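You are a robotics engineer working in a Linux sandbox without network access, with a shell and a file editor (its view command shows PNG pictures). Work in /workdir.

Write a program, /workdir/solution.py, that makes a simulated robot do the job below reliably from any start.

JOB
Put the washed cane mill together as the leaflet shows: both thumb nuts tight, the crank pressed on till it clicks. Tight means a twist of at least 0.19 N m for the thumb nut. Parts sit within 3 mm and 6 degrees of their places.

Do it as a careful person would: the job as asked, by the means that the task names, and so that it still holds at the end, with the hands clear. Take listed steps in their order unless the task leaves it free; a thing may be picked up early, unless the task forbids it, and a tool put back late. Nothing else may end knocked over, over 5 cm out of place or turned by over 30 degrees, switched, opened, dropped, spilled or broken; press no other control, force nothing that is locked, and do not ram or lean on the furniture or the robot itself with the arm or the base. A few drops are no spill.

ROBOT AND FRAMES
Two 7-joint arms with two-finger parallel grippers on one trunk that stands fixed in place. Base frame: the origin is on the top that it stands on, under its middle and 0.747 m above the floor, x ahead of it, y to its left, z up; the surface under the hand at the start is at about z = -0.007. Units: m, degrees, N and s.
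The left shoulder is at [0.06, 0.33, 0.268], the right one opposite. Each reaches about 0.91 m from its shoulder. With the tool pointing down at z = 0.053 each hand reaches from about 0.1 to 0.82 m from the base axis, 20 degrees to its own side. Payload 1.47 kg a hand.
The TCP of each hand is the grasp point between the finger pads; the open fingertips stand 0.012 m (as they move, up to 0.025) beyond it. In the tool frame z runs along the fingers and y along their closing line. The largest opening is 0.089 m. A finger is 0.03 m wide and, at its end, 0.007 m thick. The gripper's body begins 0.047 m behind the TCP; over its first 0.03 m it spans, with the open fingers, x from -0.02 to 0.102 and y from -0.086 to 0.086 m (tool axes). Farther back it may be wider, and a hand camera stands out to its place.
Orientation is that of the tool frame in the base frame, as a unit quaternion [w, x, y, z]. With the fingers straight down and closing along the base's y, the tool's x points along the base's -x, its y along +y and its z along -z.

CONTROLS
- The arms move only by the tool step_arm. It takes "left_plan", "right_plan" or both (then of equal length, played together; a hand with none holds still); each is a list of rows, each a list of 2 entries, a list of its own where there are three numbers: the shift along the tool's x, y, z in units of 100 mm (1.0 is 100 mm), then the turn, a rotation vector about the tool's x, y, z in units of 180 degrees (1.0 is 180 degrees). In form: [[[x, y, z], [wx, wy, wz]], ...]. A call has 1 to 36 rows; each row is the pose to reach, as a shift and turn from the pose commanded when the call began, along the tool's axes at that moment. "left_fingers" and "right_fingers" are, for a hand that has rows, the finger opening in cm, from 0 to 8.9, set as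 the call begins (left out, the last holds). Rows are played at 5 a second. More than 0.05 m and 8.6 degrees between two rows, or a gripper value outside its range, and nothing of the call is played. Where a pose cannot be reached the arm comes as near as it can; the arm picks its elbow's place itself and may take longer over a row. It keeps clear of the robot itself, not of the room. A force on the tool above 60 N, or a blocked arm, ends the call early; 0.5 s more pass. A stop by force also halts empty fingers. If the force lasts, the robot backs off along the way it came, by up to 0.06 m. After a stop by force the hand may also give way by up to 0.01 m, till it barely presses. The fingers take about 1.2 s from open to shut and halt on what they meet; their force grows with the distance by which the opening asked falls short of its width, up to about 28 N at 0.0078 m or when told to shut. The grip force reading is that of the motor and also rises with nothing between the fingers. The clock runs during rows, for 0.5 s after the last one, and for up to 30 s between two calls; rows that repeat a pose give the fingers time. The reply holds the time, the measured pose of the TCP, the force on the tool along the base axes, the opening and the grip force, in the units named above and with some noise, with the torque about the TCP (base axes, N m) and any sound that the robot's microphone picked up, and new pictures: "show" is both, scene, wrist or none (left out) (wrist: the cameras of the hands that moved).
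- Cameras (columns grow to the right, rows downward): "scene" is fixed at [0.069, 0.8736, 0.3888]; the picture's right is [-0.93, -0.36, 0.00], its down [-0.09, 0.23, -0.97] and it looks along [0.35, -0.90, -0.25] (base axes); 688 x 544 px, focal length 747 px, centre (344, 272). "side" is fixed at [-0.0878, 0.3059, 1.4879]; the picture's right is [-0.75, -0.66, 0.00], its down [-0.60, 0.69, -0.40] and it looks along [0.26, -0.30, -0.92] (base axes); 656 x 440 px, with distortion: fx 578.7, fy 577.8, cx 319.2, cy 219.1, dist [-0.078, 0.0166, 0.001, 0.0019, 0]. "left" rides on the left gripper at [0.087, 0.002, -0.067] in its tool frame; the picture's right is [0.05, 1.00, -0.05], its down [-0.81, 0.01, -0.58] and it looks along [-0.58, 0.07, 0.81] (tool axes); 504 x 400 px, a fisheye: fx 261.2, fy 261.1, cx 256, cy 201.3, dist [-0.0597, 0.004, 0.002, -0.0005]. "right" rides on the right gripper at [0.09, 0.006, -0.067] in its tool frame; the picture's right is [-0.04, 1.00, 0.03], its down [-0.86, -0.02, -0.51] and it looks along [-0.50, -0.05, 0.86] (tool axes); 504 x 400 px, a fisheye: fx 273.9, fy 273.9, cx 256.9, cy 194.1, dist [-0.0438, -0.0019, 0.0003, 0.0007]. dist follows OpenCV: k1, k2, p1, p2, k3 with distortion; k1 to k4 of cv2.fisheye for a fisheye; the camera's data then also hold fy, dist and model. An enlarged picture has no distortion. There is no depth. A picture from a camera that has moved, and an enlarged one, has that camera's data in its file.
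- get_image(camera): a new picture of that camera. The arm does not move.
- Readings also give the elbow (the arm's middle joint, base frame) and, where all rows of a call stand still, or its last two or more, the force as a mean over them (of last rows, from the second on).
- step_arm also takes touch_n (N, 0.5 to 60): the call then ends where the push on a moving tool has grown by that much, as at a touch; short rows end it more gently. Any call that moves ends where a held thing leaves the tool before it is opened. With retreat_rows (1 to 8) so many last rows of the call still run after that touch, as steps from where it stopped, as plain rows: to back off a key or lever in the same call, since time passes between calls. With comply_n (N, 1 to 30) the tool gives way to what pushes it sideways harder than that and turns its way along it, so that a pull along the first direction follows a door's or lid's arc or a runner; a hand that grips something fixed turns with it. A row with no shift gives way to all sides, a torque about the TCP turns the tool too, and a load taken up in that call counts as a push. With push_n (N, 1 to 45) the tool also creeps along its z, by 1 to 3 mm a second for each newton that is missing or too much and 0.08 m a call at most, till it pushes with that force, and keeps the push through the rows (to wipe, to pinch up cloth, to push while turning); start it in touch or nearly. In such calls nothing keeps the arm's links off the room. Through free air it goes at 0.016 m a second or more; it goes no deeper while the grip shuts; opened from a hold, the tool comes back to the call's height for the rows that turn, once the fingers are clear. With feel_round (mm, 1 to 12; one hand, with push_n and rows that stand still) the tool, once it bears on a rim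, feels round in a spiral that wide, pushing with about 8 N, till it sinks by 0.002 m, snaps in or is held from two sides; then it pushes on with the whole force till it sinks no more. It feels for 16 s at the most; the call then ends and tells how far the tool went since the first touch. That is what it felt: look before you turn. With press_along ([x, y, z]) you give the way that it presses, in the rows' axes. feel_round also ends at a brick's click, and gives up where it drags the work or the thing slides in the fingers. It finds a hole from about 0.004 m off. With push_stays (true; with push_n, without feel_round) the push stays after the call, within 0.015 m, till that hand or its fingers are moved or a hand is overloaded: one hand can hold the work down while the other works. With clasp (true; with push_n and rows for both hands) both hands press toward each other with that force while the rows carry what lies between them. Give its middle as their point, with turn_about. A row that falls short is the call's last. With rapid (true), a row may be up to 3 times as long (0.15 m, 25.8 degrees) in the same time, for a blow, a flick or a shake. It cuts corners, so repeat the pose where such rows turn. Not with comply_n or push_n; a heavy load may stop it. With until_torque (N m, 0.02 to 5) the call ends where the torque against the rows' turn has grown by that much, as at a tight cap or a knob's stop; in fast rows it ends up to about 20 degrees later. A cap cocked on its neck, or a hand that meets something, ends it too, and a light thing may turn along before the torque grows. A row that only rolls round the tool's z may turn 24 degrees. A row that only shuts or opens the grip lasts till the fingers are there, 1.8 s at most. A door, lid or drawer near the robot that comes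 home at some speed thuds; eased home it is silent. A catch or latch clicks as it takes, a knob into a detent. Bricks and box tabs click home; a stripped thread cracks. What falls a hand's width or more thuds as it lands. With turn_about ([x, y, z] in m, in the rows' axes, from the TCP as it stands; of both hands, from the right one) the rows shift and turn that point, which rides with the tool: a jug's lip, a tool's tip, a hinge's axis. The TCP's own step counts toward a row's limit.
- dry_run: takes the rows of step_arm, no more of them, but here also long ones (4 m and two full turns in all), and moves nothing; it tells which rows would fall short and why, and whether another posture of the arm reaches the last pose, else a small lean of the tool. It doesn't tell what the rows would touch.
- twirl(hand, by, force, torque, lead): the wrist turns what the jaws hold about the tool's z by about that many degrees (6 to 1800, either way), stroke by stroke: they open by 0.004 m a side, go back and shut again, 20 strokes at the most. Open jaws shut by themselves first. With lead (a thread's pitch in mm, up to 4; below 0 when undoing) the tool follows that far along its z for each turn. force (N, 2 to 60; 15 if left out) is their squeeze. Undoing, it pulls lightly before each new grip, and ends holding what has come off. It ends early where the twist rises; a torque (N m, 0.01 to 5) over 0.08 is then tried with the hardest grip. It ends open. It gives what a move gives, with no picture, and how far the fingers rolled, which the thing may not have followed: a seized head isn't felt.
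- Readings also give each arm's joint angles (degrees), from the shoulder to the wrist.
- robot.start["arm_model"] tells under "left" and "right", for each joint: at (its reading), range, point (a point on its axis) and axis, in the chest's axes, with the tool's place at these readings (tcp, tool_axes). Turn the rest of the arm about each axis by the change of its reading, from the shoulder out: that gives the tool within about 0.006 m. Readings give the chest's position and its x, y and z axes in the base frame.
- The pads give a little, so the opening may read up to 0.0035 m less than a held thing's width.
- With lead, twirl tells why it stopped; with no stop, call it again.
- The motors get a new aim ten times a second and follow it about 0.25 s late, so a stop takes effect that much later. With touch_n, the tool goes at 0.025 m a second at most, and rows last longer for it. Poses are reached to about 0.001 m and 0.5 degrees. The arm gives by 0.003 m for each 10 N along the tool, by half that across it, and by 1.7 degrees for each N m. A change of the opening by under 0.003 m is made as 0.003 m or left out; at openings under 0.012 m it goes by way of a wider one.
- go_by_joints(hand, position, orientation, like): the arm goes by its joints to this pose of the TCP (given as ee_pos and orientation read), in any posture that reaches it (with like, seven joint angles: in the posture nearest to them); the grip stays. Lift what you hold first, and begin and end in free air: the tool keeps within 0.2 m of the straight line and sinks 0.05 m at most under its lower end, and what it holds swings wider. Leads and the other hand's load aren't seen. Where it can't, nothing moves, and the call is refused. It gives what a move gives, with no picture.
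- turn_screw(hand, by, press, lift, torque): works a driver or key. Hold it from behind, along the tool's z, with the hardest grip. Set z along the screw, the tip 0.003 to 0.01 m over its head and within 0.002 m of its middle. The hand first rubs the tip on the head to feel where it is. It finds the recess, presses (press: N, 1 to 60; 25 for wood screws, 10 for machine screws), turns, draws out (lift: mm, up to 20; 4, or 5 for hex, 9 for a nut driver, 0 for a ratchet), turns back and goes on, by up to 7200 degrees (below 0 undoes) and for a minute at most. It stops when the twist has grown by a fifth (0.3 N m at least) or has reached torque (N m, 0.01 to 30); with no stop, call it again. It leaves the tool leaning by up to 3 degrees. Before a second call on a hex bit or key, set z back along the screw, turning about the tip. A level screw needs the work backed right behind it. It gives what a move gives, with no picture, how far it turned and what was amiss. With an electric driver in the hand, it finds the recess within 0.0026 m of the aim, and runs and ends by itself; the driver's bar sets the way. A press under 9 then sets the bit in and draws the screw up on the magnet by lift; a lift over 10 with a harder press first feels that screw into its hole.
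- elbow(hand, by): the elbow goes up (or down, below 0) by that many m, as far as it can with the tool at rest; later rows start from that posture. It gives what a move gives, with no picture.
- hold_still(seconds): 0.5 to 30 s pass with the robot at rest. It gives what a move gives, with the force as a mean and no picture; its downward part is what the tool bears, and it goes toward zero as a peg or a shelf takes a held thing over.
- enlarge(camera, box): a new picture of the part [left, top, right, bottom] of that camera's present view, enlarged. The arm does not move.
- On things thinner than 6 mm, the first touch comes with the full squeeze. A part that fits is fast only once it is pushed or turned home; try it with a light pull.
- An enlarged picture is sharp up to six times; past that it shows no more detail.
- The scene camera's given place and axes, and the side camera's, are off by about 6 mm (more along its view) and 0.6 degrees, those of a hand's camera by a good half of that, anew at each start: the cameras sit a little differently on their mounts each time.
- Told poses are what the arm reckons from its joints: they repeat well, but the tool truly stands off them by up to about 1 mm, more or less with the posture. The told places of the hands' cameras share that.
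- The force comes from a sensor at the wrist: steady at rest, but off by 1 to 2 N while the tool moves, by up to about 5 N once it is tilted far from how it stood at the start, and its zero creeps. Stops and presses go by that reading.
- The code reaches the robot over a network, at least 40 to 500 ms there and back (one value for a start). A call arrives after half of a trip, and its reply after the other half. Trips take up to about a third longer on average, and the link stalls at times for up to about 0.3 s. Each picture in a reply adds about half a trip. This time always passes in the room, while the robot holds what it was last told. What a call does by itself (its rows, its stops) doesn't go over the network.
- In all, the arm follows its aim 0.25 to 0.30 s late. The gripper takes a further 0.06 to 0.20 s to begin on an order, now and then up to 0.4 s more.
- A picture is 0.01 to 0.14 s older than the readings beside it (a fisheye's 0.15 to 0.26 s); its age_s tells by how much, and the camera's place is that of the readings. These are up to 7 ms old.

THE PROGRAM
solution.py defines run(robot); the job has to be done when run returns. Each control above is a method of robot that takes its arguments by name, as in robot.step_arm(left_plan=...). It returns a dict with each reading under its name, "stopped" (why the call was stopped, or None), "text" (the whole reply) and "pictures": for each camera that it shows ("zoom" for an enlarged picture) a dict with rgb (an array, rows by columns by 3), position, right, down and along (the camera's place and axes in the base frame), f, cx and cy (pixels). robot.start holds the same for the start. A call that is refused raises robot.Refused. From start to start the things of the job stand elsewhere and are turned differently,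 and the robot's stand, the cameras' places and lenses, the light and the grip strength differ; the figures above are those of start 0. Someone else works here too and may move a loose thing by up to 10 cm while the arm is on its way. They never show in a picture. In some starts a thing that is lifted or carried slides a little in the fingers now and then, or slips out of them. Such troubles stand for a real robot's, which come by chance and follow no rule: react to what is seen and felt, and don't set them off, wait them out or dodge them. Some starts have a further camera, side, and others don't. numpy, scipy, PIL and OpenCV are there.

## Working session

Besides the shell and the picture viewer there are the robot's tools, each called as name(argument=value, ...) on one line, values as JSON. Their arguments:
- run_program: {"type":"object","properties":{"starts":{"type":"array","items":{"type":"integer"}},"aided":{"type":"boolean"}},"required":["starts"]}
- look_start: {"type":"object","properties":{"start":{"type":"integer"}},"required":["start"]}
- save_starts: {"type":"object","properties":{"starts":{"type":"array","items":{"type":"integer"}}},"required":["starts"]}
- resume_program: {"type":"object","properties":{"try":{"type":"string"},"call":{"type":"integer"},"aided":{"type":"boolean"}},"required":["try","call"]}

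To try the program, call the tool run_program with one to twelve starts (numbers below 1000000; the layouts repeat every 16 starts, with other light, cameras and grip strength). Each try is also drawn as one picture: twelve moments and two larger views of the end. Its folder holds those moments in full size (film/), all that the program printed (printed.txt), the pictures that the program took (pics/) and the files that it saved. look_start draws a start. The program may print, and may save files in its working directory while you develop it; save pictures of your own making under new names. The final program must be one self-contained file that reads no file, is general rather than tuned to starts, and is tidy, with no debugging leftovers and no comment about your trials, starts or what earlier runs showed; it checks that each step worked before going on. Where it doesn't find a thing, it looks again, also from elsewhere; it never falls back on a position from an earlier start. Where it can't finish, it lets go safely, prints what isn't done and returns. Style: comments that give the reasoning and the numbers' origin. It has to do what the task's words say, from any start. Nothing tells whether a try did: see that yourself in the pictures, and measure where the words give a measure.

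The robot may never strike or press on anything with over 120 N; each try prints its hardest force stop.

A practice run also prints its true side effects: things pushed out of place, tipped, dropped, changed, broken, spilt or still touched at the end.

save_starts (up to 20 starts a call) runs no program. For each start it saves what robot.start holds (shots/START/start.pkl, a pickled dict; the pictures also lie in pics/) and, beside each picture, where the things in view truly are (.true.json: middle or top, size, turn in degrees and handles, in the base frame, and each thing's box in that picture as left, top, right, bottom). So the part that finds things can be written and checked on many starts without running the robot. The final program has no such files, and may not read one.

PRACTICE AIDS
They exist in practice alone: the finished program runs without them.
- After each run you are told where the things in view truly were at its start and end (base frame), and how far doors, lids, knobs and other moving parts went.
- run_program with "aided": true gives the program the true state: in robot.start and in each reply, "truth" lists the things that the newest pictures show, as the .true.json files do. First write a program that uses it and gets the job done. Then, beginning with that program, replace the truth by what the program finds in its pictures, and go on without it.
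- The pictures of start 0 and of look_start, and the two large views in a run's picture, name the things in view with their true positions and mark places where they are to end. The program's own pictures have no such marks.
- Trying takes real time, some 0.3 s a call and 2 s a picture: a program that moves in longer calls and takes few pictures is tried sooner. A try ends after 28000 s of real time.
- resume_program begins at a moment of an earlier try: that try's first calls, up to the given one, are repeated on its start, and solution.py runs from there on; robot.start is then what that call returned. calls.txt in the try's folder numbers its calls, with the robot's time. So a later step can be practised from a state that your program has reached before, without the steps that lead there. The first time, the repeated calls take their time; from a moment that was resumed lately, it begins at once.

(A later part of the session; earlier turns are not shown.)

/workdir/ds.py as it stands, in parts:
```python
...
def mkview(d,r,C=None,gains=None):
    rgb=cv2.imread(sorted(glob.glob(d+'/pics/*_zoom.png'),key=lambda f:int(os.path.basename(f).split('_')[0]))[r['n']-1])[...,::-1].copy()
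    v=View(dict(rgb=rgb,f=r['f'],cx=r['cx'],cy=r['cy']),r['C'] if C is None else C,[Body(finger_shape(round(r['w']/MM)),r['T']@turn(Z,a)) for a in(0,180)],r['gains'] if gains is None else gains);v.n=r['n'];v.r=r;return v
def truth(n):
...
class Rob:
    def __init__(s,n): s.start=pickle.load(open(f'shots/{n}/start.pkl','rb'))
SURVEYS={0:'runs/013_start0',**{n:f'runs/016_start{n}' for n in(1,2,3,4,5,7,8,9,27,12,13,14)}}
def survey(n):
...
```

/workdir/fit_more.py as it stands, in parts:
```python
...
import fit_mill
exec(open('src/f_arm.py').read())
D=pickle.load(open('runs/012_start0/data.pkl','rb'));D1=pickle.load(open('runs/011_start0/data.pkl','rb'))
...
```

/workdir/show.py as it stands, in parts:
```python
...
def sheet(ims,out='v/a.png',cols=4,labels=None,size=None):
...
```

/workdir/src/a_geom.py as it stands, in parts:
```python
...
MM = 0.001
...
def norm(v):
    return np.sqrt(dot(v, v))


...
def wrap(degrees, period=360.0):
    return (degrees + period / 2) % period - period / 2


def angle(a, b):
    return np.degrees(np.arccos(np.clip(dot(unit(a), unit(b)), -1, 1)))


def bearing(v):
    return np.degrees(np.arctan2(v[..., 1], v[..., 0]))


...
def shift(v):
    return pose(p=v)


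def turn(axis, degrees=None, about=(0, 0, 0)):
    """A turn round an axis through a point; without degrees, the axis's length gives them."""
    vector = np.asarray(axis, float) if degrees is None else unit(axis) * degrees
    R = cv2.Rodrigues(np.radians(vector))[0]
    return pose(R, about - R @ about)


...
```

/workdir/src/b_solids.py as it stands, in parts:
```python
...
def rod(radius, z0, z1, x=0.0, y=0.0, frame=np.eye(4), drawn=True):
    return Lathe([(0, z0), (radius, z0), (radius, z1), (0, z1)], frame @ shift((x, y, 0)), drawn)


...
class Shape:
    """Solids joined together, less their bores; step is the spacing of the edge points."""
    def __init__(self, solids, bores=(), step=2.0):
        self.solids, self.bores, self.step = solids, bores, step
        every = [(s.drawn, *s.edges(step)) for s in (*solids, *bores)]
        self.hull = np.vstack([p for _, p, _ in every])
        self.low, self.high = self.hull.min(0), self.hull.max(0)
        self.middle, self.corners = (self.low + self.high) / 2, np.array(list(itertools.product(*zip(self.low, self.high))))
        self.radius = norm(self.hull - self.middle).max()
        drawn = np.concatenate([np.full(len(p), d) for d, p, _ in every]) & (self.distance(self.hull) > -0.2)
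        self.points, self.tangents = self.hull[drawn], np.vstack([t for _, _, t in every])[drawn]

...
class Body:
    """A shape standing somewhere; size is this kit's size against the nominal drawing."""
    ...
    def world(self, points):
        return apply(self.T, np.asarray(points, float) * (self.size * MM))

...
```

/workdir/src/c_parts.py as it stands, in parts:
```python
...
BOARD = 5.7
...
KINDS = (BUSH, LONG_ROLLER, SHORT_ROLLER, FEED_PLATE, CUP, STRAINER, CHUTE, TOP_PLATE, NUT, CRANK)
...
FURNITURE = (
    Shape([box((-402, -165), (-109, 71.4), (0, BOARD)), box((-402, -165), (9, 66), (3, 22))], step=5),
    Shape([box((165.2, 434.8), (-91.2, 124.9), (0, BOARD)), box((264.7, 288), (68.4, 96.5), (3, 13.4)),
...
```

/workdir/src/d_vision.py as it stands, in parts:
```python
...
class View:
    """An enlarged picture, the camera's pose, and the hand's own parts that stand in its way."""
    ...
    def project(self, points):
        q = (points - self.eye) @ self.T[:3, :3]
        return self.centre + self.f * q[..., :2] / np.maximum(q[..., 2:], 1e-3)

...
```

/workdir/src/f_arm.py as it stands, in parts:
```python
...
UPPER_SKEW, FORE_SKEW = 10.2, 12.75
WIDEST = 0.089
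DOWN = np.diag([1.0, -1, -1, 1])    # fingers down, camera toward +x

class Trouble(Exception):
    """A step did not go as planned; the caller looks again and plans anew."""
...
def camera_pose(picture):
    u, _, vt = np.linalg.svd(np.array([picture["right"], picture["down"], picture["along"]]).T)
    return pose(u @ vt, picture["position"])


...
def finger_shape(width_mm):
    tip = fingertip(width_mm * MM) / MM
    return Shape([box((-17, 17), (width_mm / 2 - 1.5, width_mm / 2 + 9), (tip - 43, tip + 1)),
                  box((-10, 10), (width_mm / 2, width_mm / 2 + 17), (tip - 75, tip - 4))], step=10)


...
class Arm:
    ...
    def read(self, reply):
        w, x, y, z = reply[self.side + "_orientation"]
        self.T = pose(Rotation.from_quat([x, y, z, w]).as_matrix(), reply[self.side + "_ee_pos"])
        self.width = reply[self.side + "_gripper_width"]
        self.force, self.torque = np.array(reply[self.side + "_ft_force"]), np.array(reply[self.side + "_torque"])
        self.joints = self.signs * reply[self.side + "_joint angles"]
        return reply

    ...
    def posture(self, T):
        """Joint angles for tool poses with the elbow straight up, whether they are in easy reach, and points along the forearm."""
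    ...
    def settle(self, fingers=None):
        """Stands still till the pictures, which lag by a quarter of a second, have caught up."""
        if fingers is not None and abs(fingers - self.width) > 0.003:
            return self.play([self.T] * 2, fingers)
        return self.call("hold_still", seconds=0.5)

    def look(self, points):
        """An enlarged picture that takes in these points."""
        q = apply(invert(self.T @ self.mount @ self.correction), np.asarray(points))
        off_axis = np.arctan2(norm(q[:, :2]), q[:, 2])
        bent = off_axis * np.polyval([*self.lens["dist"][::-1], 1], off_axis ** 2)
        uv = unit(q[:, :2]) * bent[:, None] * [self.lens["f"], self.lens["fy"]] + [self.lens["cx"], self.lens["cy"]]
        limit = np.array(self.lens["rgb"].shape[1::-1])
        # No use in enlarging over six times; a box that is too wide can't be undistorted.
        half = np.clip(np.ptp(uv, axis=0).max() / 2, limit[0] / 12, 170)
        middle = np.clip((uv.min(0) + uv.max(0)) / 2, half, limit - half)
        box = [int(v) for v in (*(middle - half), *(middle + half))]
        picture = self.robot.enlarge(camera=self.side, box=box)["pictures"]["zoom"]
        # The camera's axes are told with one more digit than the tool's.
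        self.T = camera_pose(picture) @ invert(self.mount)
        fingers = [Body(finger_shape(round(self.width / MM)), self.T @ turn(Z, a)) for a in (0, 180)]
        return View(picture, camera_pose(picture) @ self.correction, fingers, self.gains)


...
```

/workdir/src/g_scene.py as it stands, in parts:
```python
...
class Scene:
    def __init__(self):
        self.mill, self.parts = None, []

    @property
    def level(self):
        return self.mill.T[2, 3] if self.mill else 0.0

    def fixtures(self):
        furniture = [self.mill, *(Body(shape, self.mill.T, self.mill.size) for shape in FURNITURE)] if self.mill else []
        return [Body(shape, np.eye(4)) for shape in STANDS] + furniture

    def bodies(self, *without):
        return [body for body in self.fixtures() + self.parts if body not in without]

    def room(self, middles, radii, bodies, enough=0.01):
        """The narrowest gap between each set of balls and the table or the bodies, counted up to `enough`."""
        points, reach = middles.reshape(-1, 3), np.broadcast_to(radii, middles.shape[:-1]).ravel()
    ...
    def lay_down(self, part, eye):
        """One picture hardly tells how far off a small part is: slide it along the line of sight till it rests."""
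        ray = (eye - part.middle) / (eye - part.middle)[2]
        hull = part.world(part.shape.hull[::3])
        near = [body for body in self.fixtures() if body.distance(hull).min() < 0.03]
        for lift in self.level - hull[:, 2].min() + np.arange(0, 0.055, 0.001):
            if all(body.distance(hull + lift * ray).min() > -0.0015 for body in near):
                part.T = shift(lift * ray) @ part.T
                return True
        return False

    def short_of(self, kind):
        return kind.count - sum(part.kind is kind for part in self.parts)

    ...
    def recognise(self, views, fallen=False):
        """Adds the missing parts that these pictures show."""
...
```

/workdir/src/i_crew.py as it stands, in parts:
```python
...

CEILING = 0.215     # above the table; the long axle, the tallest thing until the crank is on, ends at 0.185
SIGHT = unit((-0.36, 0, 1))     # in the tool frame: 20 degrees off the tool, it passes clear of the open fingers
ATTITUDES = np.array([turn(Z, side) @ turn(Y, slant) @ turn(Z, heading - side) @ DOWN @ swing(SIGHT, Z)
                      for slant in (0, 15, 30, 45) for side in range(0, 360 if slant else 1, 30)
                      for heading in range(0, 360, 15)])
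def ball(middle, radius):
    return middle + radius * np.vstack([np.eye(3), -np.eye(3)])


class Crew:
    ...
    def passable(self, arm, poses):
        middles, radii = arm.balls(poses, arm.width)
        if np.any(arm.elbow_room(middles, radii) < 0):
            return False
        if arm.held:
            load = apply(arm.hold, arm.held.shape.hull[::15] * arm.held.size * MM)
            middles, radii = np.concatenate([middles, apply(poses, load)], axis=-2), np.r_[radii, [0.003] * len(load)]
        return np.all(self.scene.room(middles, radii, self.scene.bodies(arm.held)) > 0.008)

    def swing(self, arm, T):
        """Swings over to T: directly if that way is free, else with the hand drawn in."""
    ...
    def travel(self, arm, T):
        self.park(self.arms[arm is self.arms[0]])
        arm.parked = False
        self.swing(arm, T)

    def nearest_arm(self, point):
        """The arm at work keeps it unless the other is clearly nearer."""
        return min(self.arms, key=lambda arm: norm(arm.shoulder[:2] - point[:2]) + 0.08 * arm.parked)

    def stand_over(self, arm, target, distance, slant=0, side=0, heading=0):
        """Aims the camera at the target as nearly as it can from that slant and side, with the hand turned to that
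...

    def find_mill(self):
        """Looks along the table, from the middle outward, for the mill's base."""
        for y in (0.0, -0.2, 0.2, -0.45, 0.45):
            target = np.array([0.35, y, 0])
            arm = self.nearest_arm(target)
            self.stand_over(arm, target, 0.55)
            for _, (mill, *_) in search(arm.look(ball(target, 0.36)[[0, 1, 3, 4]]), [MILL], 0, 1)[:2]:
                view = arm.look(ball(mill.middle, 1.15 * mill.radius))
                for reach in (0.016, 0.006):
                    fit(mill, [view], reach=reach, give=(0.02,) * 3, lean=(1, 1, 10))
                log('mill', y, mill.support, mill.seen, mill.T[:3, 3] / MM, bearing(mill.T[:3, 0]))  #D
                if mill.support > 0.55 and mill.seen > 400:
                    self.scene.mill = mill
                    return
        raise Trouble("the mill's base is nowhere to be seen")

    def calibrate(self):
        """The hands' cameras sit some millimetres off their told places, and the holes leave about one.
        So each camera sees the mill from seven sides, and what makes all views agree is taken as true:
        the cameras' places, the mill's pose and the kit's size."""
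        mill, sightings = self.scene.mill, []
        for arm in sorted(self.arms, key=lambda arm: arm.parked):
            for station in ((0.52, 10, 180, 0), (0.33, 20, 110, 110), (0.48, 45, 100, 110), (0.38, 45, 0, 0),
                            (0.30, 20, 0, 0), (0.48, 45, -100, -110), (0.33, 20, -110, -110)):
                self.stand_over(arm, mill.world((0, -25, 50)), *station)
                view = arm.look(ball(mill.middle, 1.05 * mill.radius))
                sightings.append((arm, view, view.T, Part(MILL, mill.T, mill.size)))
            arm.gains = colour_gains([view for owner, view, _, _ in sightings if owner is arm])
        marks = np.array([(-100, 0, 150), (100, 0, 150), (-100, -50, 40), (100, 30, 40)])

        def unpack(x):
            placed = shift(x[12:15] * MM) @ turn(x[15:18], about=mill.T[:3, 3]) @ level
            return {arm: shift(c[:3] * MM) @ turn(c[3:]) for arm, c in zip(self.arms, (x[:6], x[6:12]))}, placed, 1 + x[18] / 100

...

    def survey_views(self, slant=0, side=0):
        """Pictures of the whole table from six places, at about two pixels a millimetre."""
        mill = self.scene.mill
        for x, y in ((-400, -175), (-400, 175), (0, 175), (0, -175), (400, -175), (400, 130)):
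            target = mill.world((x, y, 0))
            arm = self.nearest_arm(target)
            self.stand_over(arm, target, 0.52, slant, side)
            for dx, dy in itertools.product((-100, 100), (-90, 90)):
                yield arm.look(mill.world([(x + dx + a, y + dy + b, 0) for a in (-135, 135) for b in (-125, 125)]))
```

View /workdir/v/a.png

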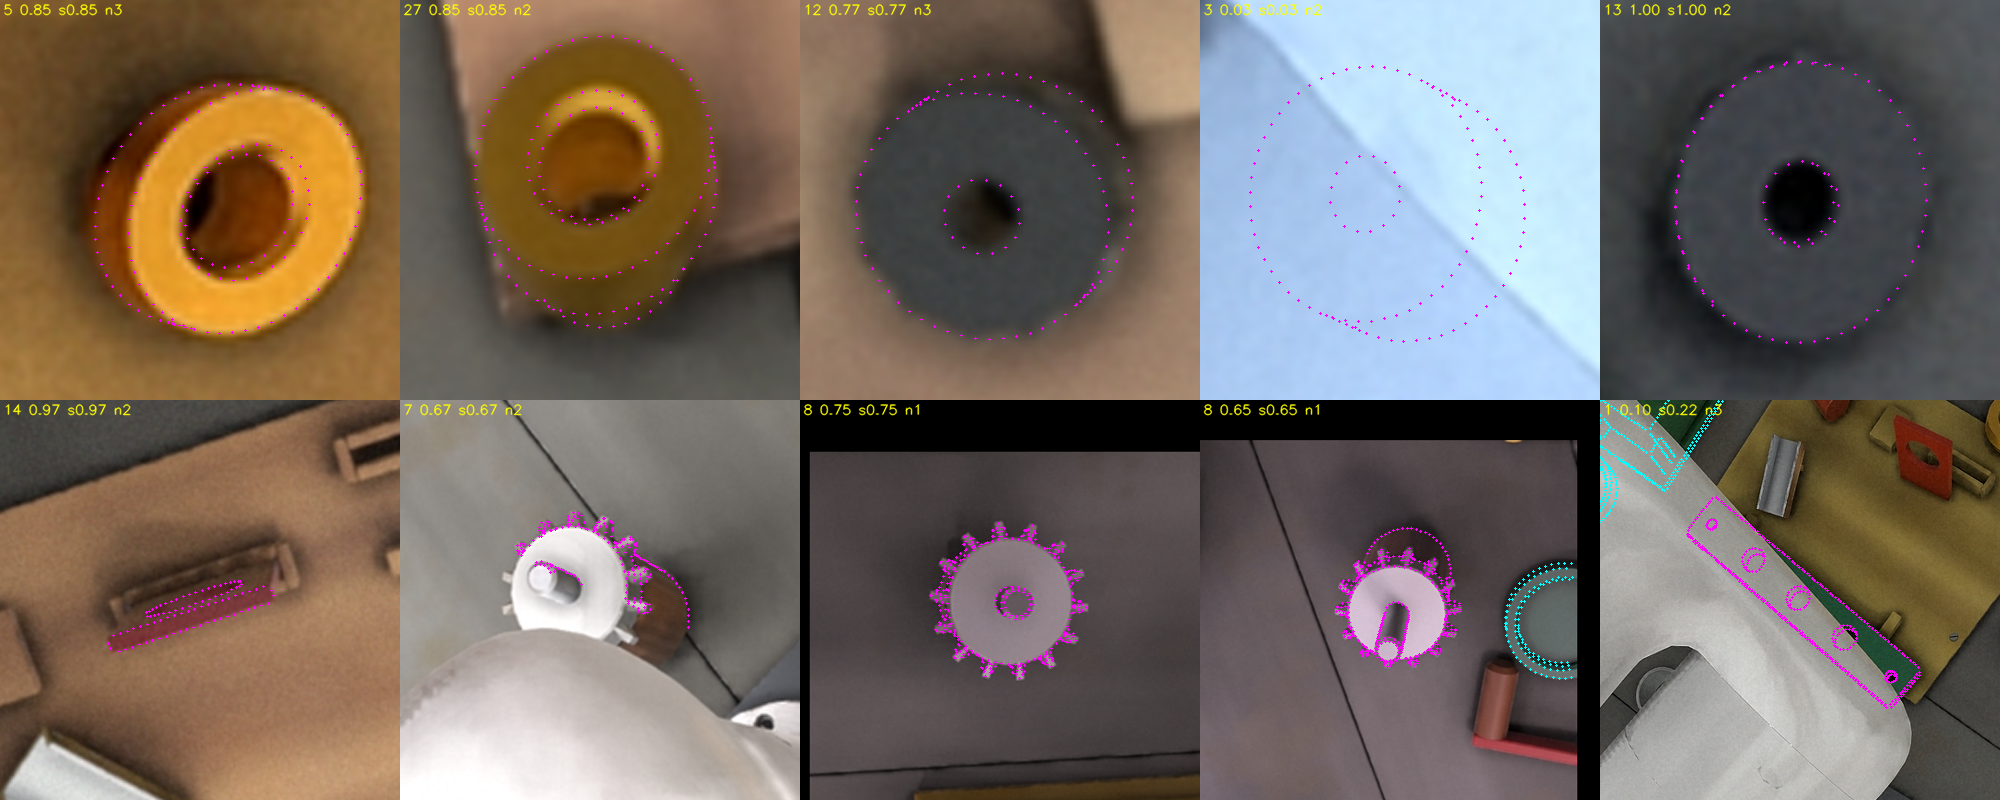

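```bash
cd /workdir && export OPENBLAS_NUM_THREADS=1 && python3 - <<'E'
s=open('src/g_scene.py').read()
old=s[s.index("        near = [body for body in self.fixtures() if body.distance(hull)"):s.index("    def short_of")]
s=s.replace(old,'''        lifts = self.level - hull[:, 2].min() + np.arange(0, 0.055, 0.0015)
        sunk = -self.room(hull + lifts[:, None, None] * ray, 0.0, self.fixtures(), enough=0)
        # Brushing a wall is no reason to lift it onto the wall.
        best = np.argmin(sunk + lifts / 4)
        part.T = shift(lifts[best] * ray) @ part.T
        return sunk[best] < 0.005

''').replace("hull = part.world(part.shape.hull[::3])","hull = part.world(part.shape.skin)")
open('src/g_scene.py','w').write(s)
s=open('src/b_solids.py').read()
s=s.replace('''        self.radius = norm(self.hull - self.middle).max()
''','''        self.radius, self.skin = norm(self.hull - self.middle).max(), self.hull[::len(self.hull) // 150 + 1]
''')
open('src/b_solids.py','w').write(s)
s=open('src/c_parts.py').read()
s=s.replace("(0, BOARD))","(-20, BOARD))")
open('src/c_parts.py','w').write(s)
s=open('src/f_arm.py').read()
s=s.replace('''        fingers = [Body(finger_shape(round(self.width / MM)), self.T @ turn(Z, a)) for a in (0, 180)]
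        return View(picture, camera_pose(picture) @ self.correction, fingers, self.gains)
''','''        return View(picture, camera_pose(picture) @ self.correction, self.screens(self.T, self.width), self.gains)

    def screens(self, T, width):
        """What the arm itself puts in its camera's way: the fingers and the upper link."""
        link = shift(self.shoulder) @ swing(Z, self.posture(T)[2][-1] - self.shoulder)
        return [Body(UPPER_LINK, link), *(Body(finger_shape(round(width / MM)), T @ turn(Z, a)) for a in (0, 180))]
''')
s=s.replace('''WIDEST = 0.089
''','''UPPER_LINK = Shape([rod(85, -80, 340)], step=20)
WIDEST = 0.089
''')
open('src/f_arm.py','w').write(s)
s=open('src/i_crew.py').read()
old=s[s.index("    def nearest_arm"):s.index("    def find_mill")]
s=s.replace(old,'''    def stand_over(self, target, distance, toward=Z, heading=0, arms=None):
        """Brings a camera to look at the target, from as nearly that direction as it can, and returns its arm.
        The hand's heading counts from the line that runs from the shoulder out to the target."""
        choices = []
        for arm in arms or self.arms:
            poses, back = ATTITUDES.copy(), -ATTITUDES[:, :3, :3] @ SIGHT
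            poses[:, :3, 3] = target + distance * back - poses[:, :3, :3] @ arm.mount[:3, 3]
            joints, easy, _ = arm.posture(poses)
            # In degrees off the direction: a twisted wrist, the own shoulder in the picture and a change of arms cost too.
            cramped = np.maximum(0.22 - norm((target + back * 0.28 - arm.shoulder)[:, :2]), 0)
            cost = (angle(back, toward) + np.abs(joints[:, 4]) / 4 + 200 * cramped + 8 * arm.parked
                    + np.abs(wrap(bearing(poses[:, :3, 0]) - bearing(target - arm.shoulder) - heading)) / 6)
            usable = easy & (poses[:, 2, 3] > self.scene.ceiling + 0.03)
            choices += zip(cost[usable], itertools.repeat(arm), poses[usable])
        for _, arm, T in sorted(choices, key=lambda choice: choice[0]):
            if self.passable(arm, T):
                with contextlib.suppress(Trouble):
                    self.travel(arm, T)
                    arm.settle(WIDEST)
                    return arm
        raise Trouble("there is no place to look from")

''')
s=s.replace('''            arm = self.nearest_arm(target)
            self.stand_over(arm, target, 0.55)
''','''            arm = self.stand_over(target, 0.55)
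''')
old=s[s.index("            for station in ((0.52"):s.index("                view = arm.look(ball(mill.middle, 1.05")]
s=s.replace(old,'''            target = mill.world((0, -25, 50))
            for distance, slant, side, heading in ((0.52, 10, 180, 0), (0.33, 20, 110, 110), (0.48, 45, 100, 110), (0.38, 45, 0, 0),
                                                   (0.30, 20, 0, 0), (0.48, 45, -100, -110), (0.33, 20, -110, -110)):
                toward = (turn(Z, bearing(target - arm.shoulder) + side) @ turn(Y, slant))[:3, 2]
                self.stand_over(target, distance, toward, heading, [arm])
''')
old=s[s.index("    def survey_views"):]
s=s.replace(old,'''    def survey_views(self, sideways):
        """Pictures of the whole table from six places, at about two pixels a millimetre."""
        mill = self.scene.mill
        for x, y in ((-400, -175), (-400, 175), (0, 175), (0, -175), (400, -175), (400, 130))[::1 if sideways < 0 else -1]:
            arm = self.stand_over(mill.world((x, y, 0)), 0.52, mill.T[:3, :3] @ (sideways, 0.4 if y < 0 else -0.1, 1))
            for dx, dy in itertools.product((-100, 100), (-90, 90)):
                yield arm.look(mill.world([(x + dx + a, y + dy + b, 0) for a in (-135, 135) for b in (-125, 125)]))

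    def survey(self, fallen=False):
        """Looks the table over from two sides, and from further ones while parts are missing."""
        views = []
        for sides in ((-0.3, 0.3), (0,), (-0.6, 0.6)):
            views += [view for side in sides for view in self.survey_views(side)]
            self.scene.recognise(views, fallen)
            if not any(map(self.scene.short_of, KINDS)):
                break
            fallen = True


''')
s=s.replace('''CEILING = 0.215     # above the table; the long axle, the tallest thing until the crank is on, ends at 0.185
''','').replace("arm.held.shape.hull[::15]","arm.held.shape.skin")
open('src/i_crew.py','w').write(s)
s=open('src/g_scene.py').read()
s=s.replace('''    def fixtures(self):''','''    @property
    def ceiling(self):
        """The height that clears the studs (0.16 m) and whatever has been fitted so far by 25 mm."""
        return max([self.level + 0.165] + [part.world(part.shape.corners)[:, 2].max() for part in self.parts if part.fitted]) + 0.025

    def fixtures(self):''')
open('src/g_scene.py','w').write(s)
s=open('ds.py').read()
s=s.replace("[Body(finger_shape(round(r['w']/MM)),r['T']@turn(Z,a)) for a in(0,180)]","ARMS[r['side']].screens(r['T'],r['w'])").replace("SURVEYS={","ARMS={s:Arm(Rob(0),s) for s in('left','right')}\nSURVEYS={")
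open('ds.py','w').write(s)
E
python3 - <<'E'
from ds import *
ims=[];lab=[]
for n in (5,7):
    sc,V=survey(n)
    for c in ((-280,0,0),(330,70,0),(290,-60,0),(250,240,60)):
        v=min(V,key=lambda v:np.abs(v.project(sc.mill.world(c))-252).max());im=v.rgb.copy()
        for b in sc.fixtures()[4:7]:
            for u in v.project(b.world(b.shape.hull[b.shape.hull[:,2]>=0])):cv2.circle(im,tuple(np.clip(u,-9,999).round().astype(int)),1,(0,255,255),-1)
        ims.append(im);lab.append(f'{n} {sc.mill.size:.3f}')
sheet(ims,cols=4,labels=lab)
E
```

```text
(no output)
```

View /workdir/v/a.png

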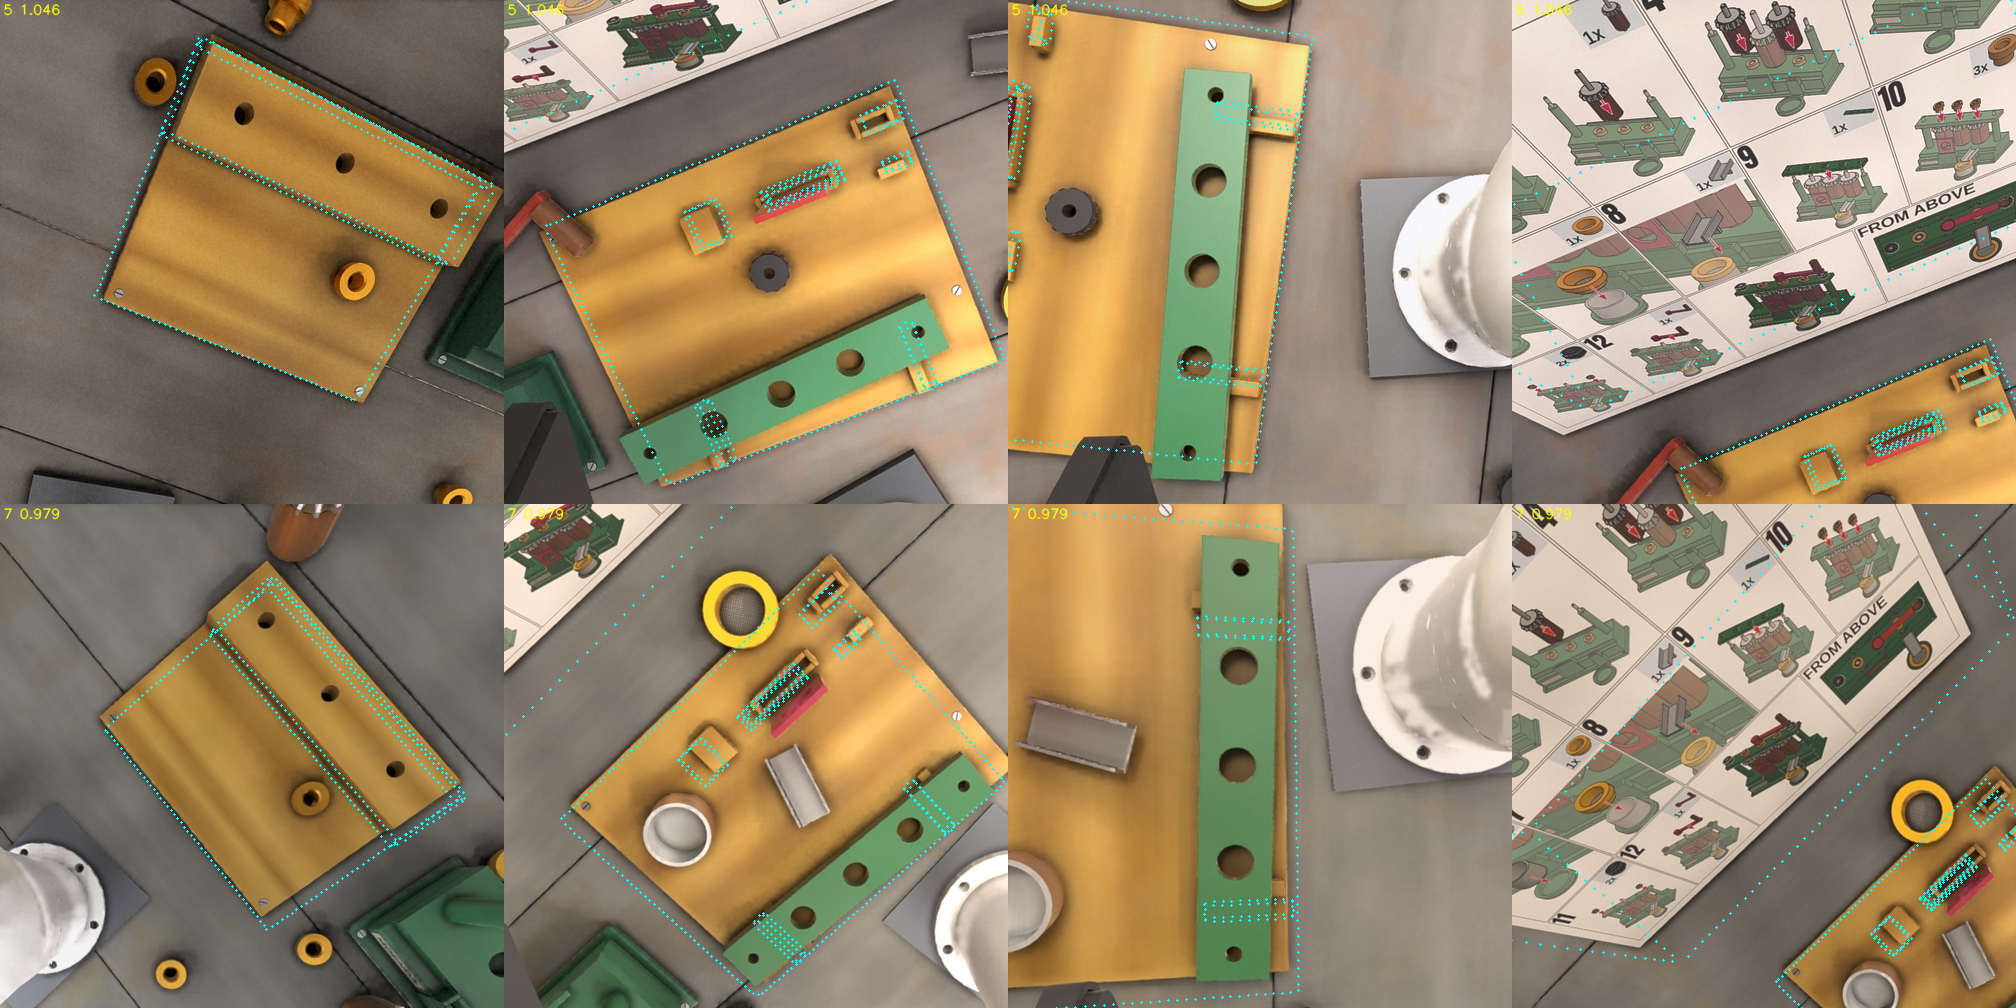

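```bash
cd /workdir && ls && wc -l src/*.py
```

```text
cal0.pkl
cal0.py
cal0_old.pkl
calsight.pkl
crank0.pkl
det.pkl
devhooks.py
devlib.py
devtail.py
dimfit.py
ds.py
fit_crank.py
fit_mill.py
fit_mill2.py
fit_more.py
fit_parts.py
mill_fit.pkl
mosaic.py
p_self.py
p_show.py
p_show2.py
p_survey.py
pics
probe2.py
probe3.py
probe_base.py
rec.pkl
runs
shots
show.py
solution.py
src
start0
survey_probe.py
t_cal.py
t_cal2.py
t_cal3.py
t_det.py
t_det2.py
t_det3.py
t_prof.py
t_rec.py
t_self.py
t_st.py
tile.py
v
   84 src/a_geom.py
  214 src/b_solids.py
  122 src/c_parts.py
  137 src/d_vision.py
  150 src/e_search.py
  182 src/f_arm.py
  116 src/g_scene.py
  146 src/i_crew.py
 1151 total
```

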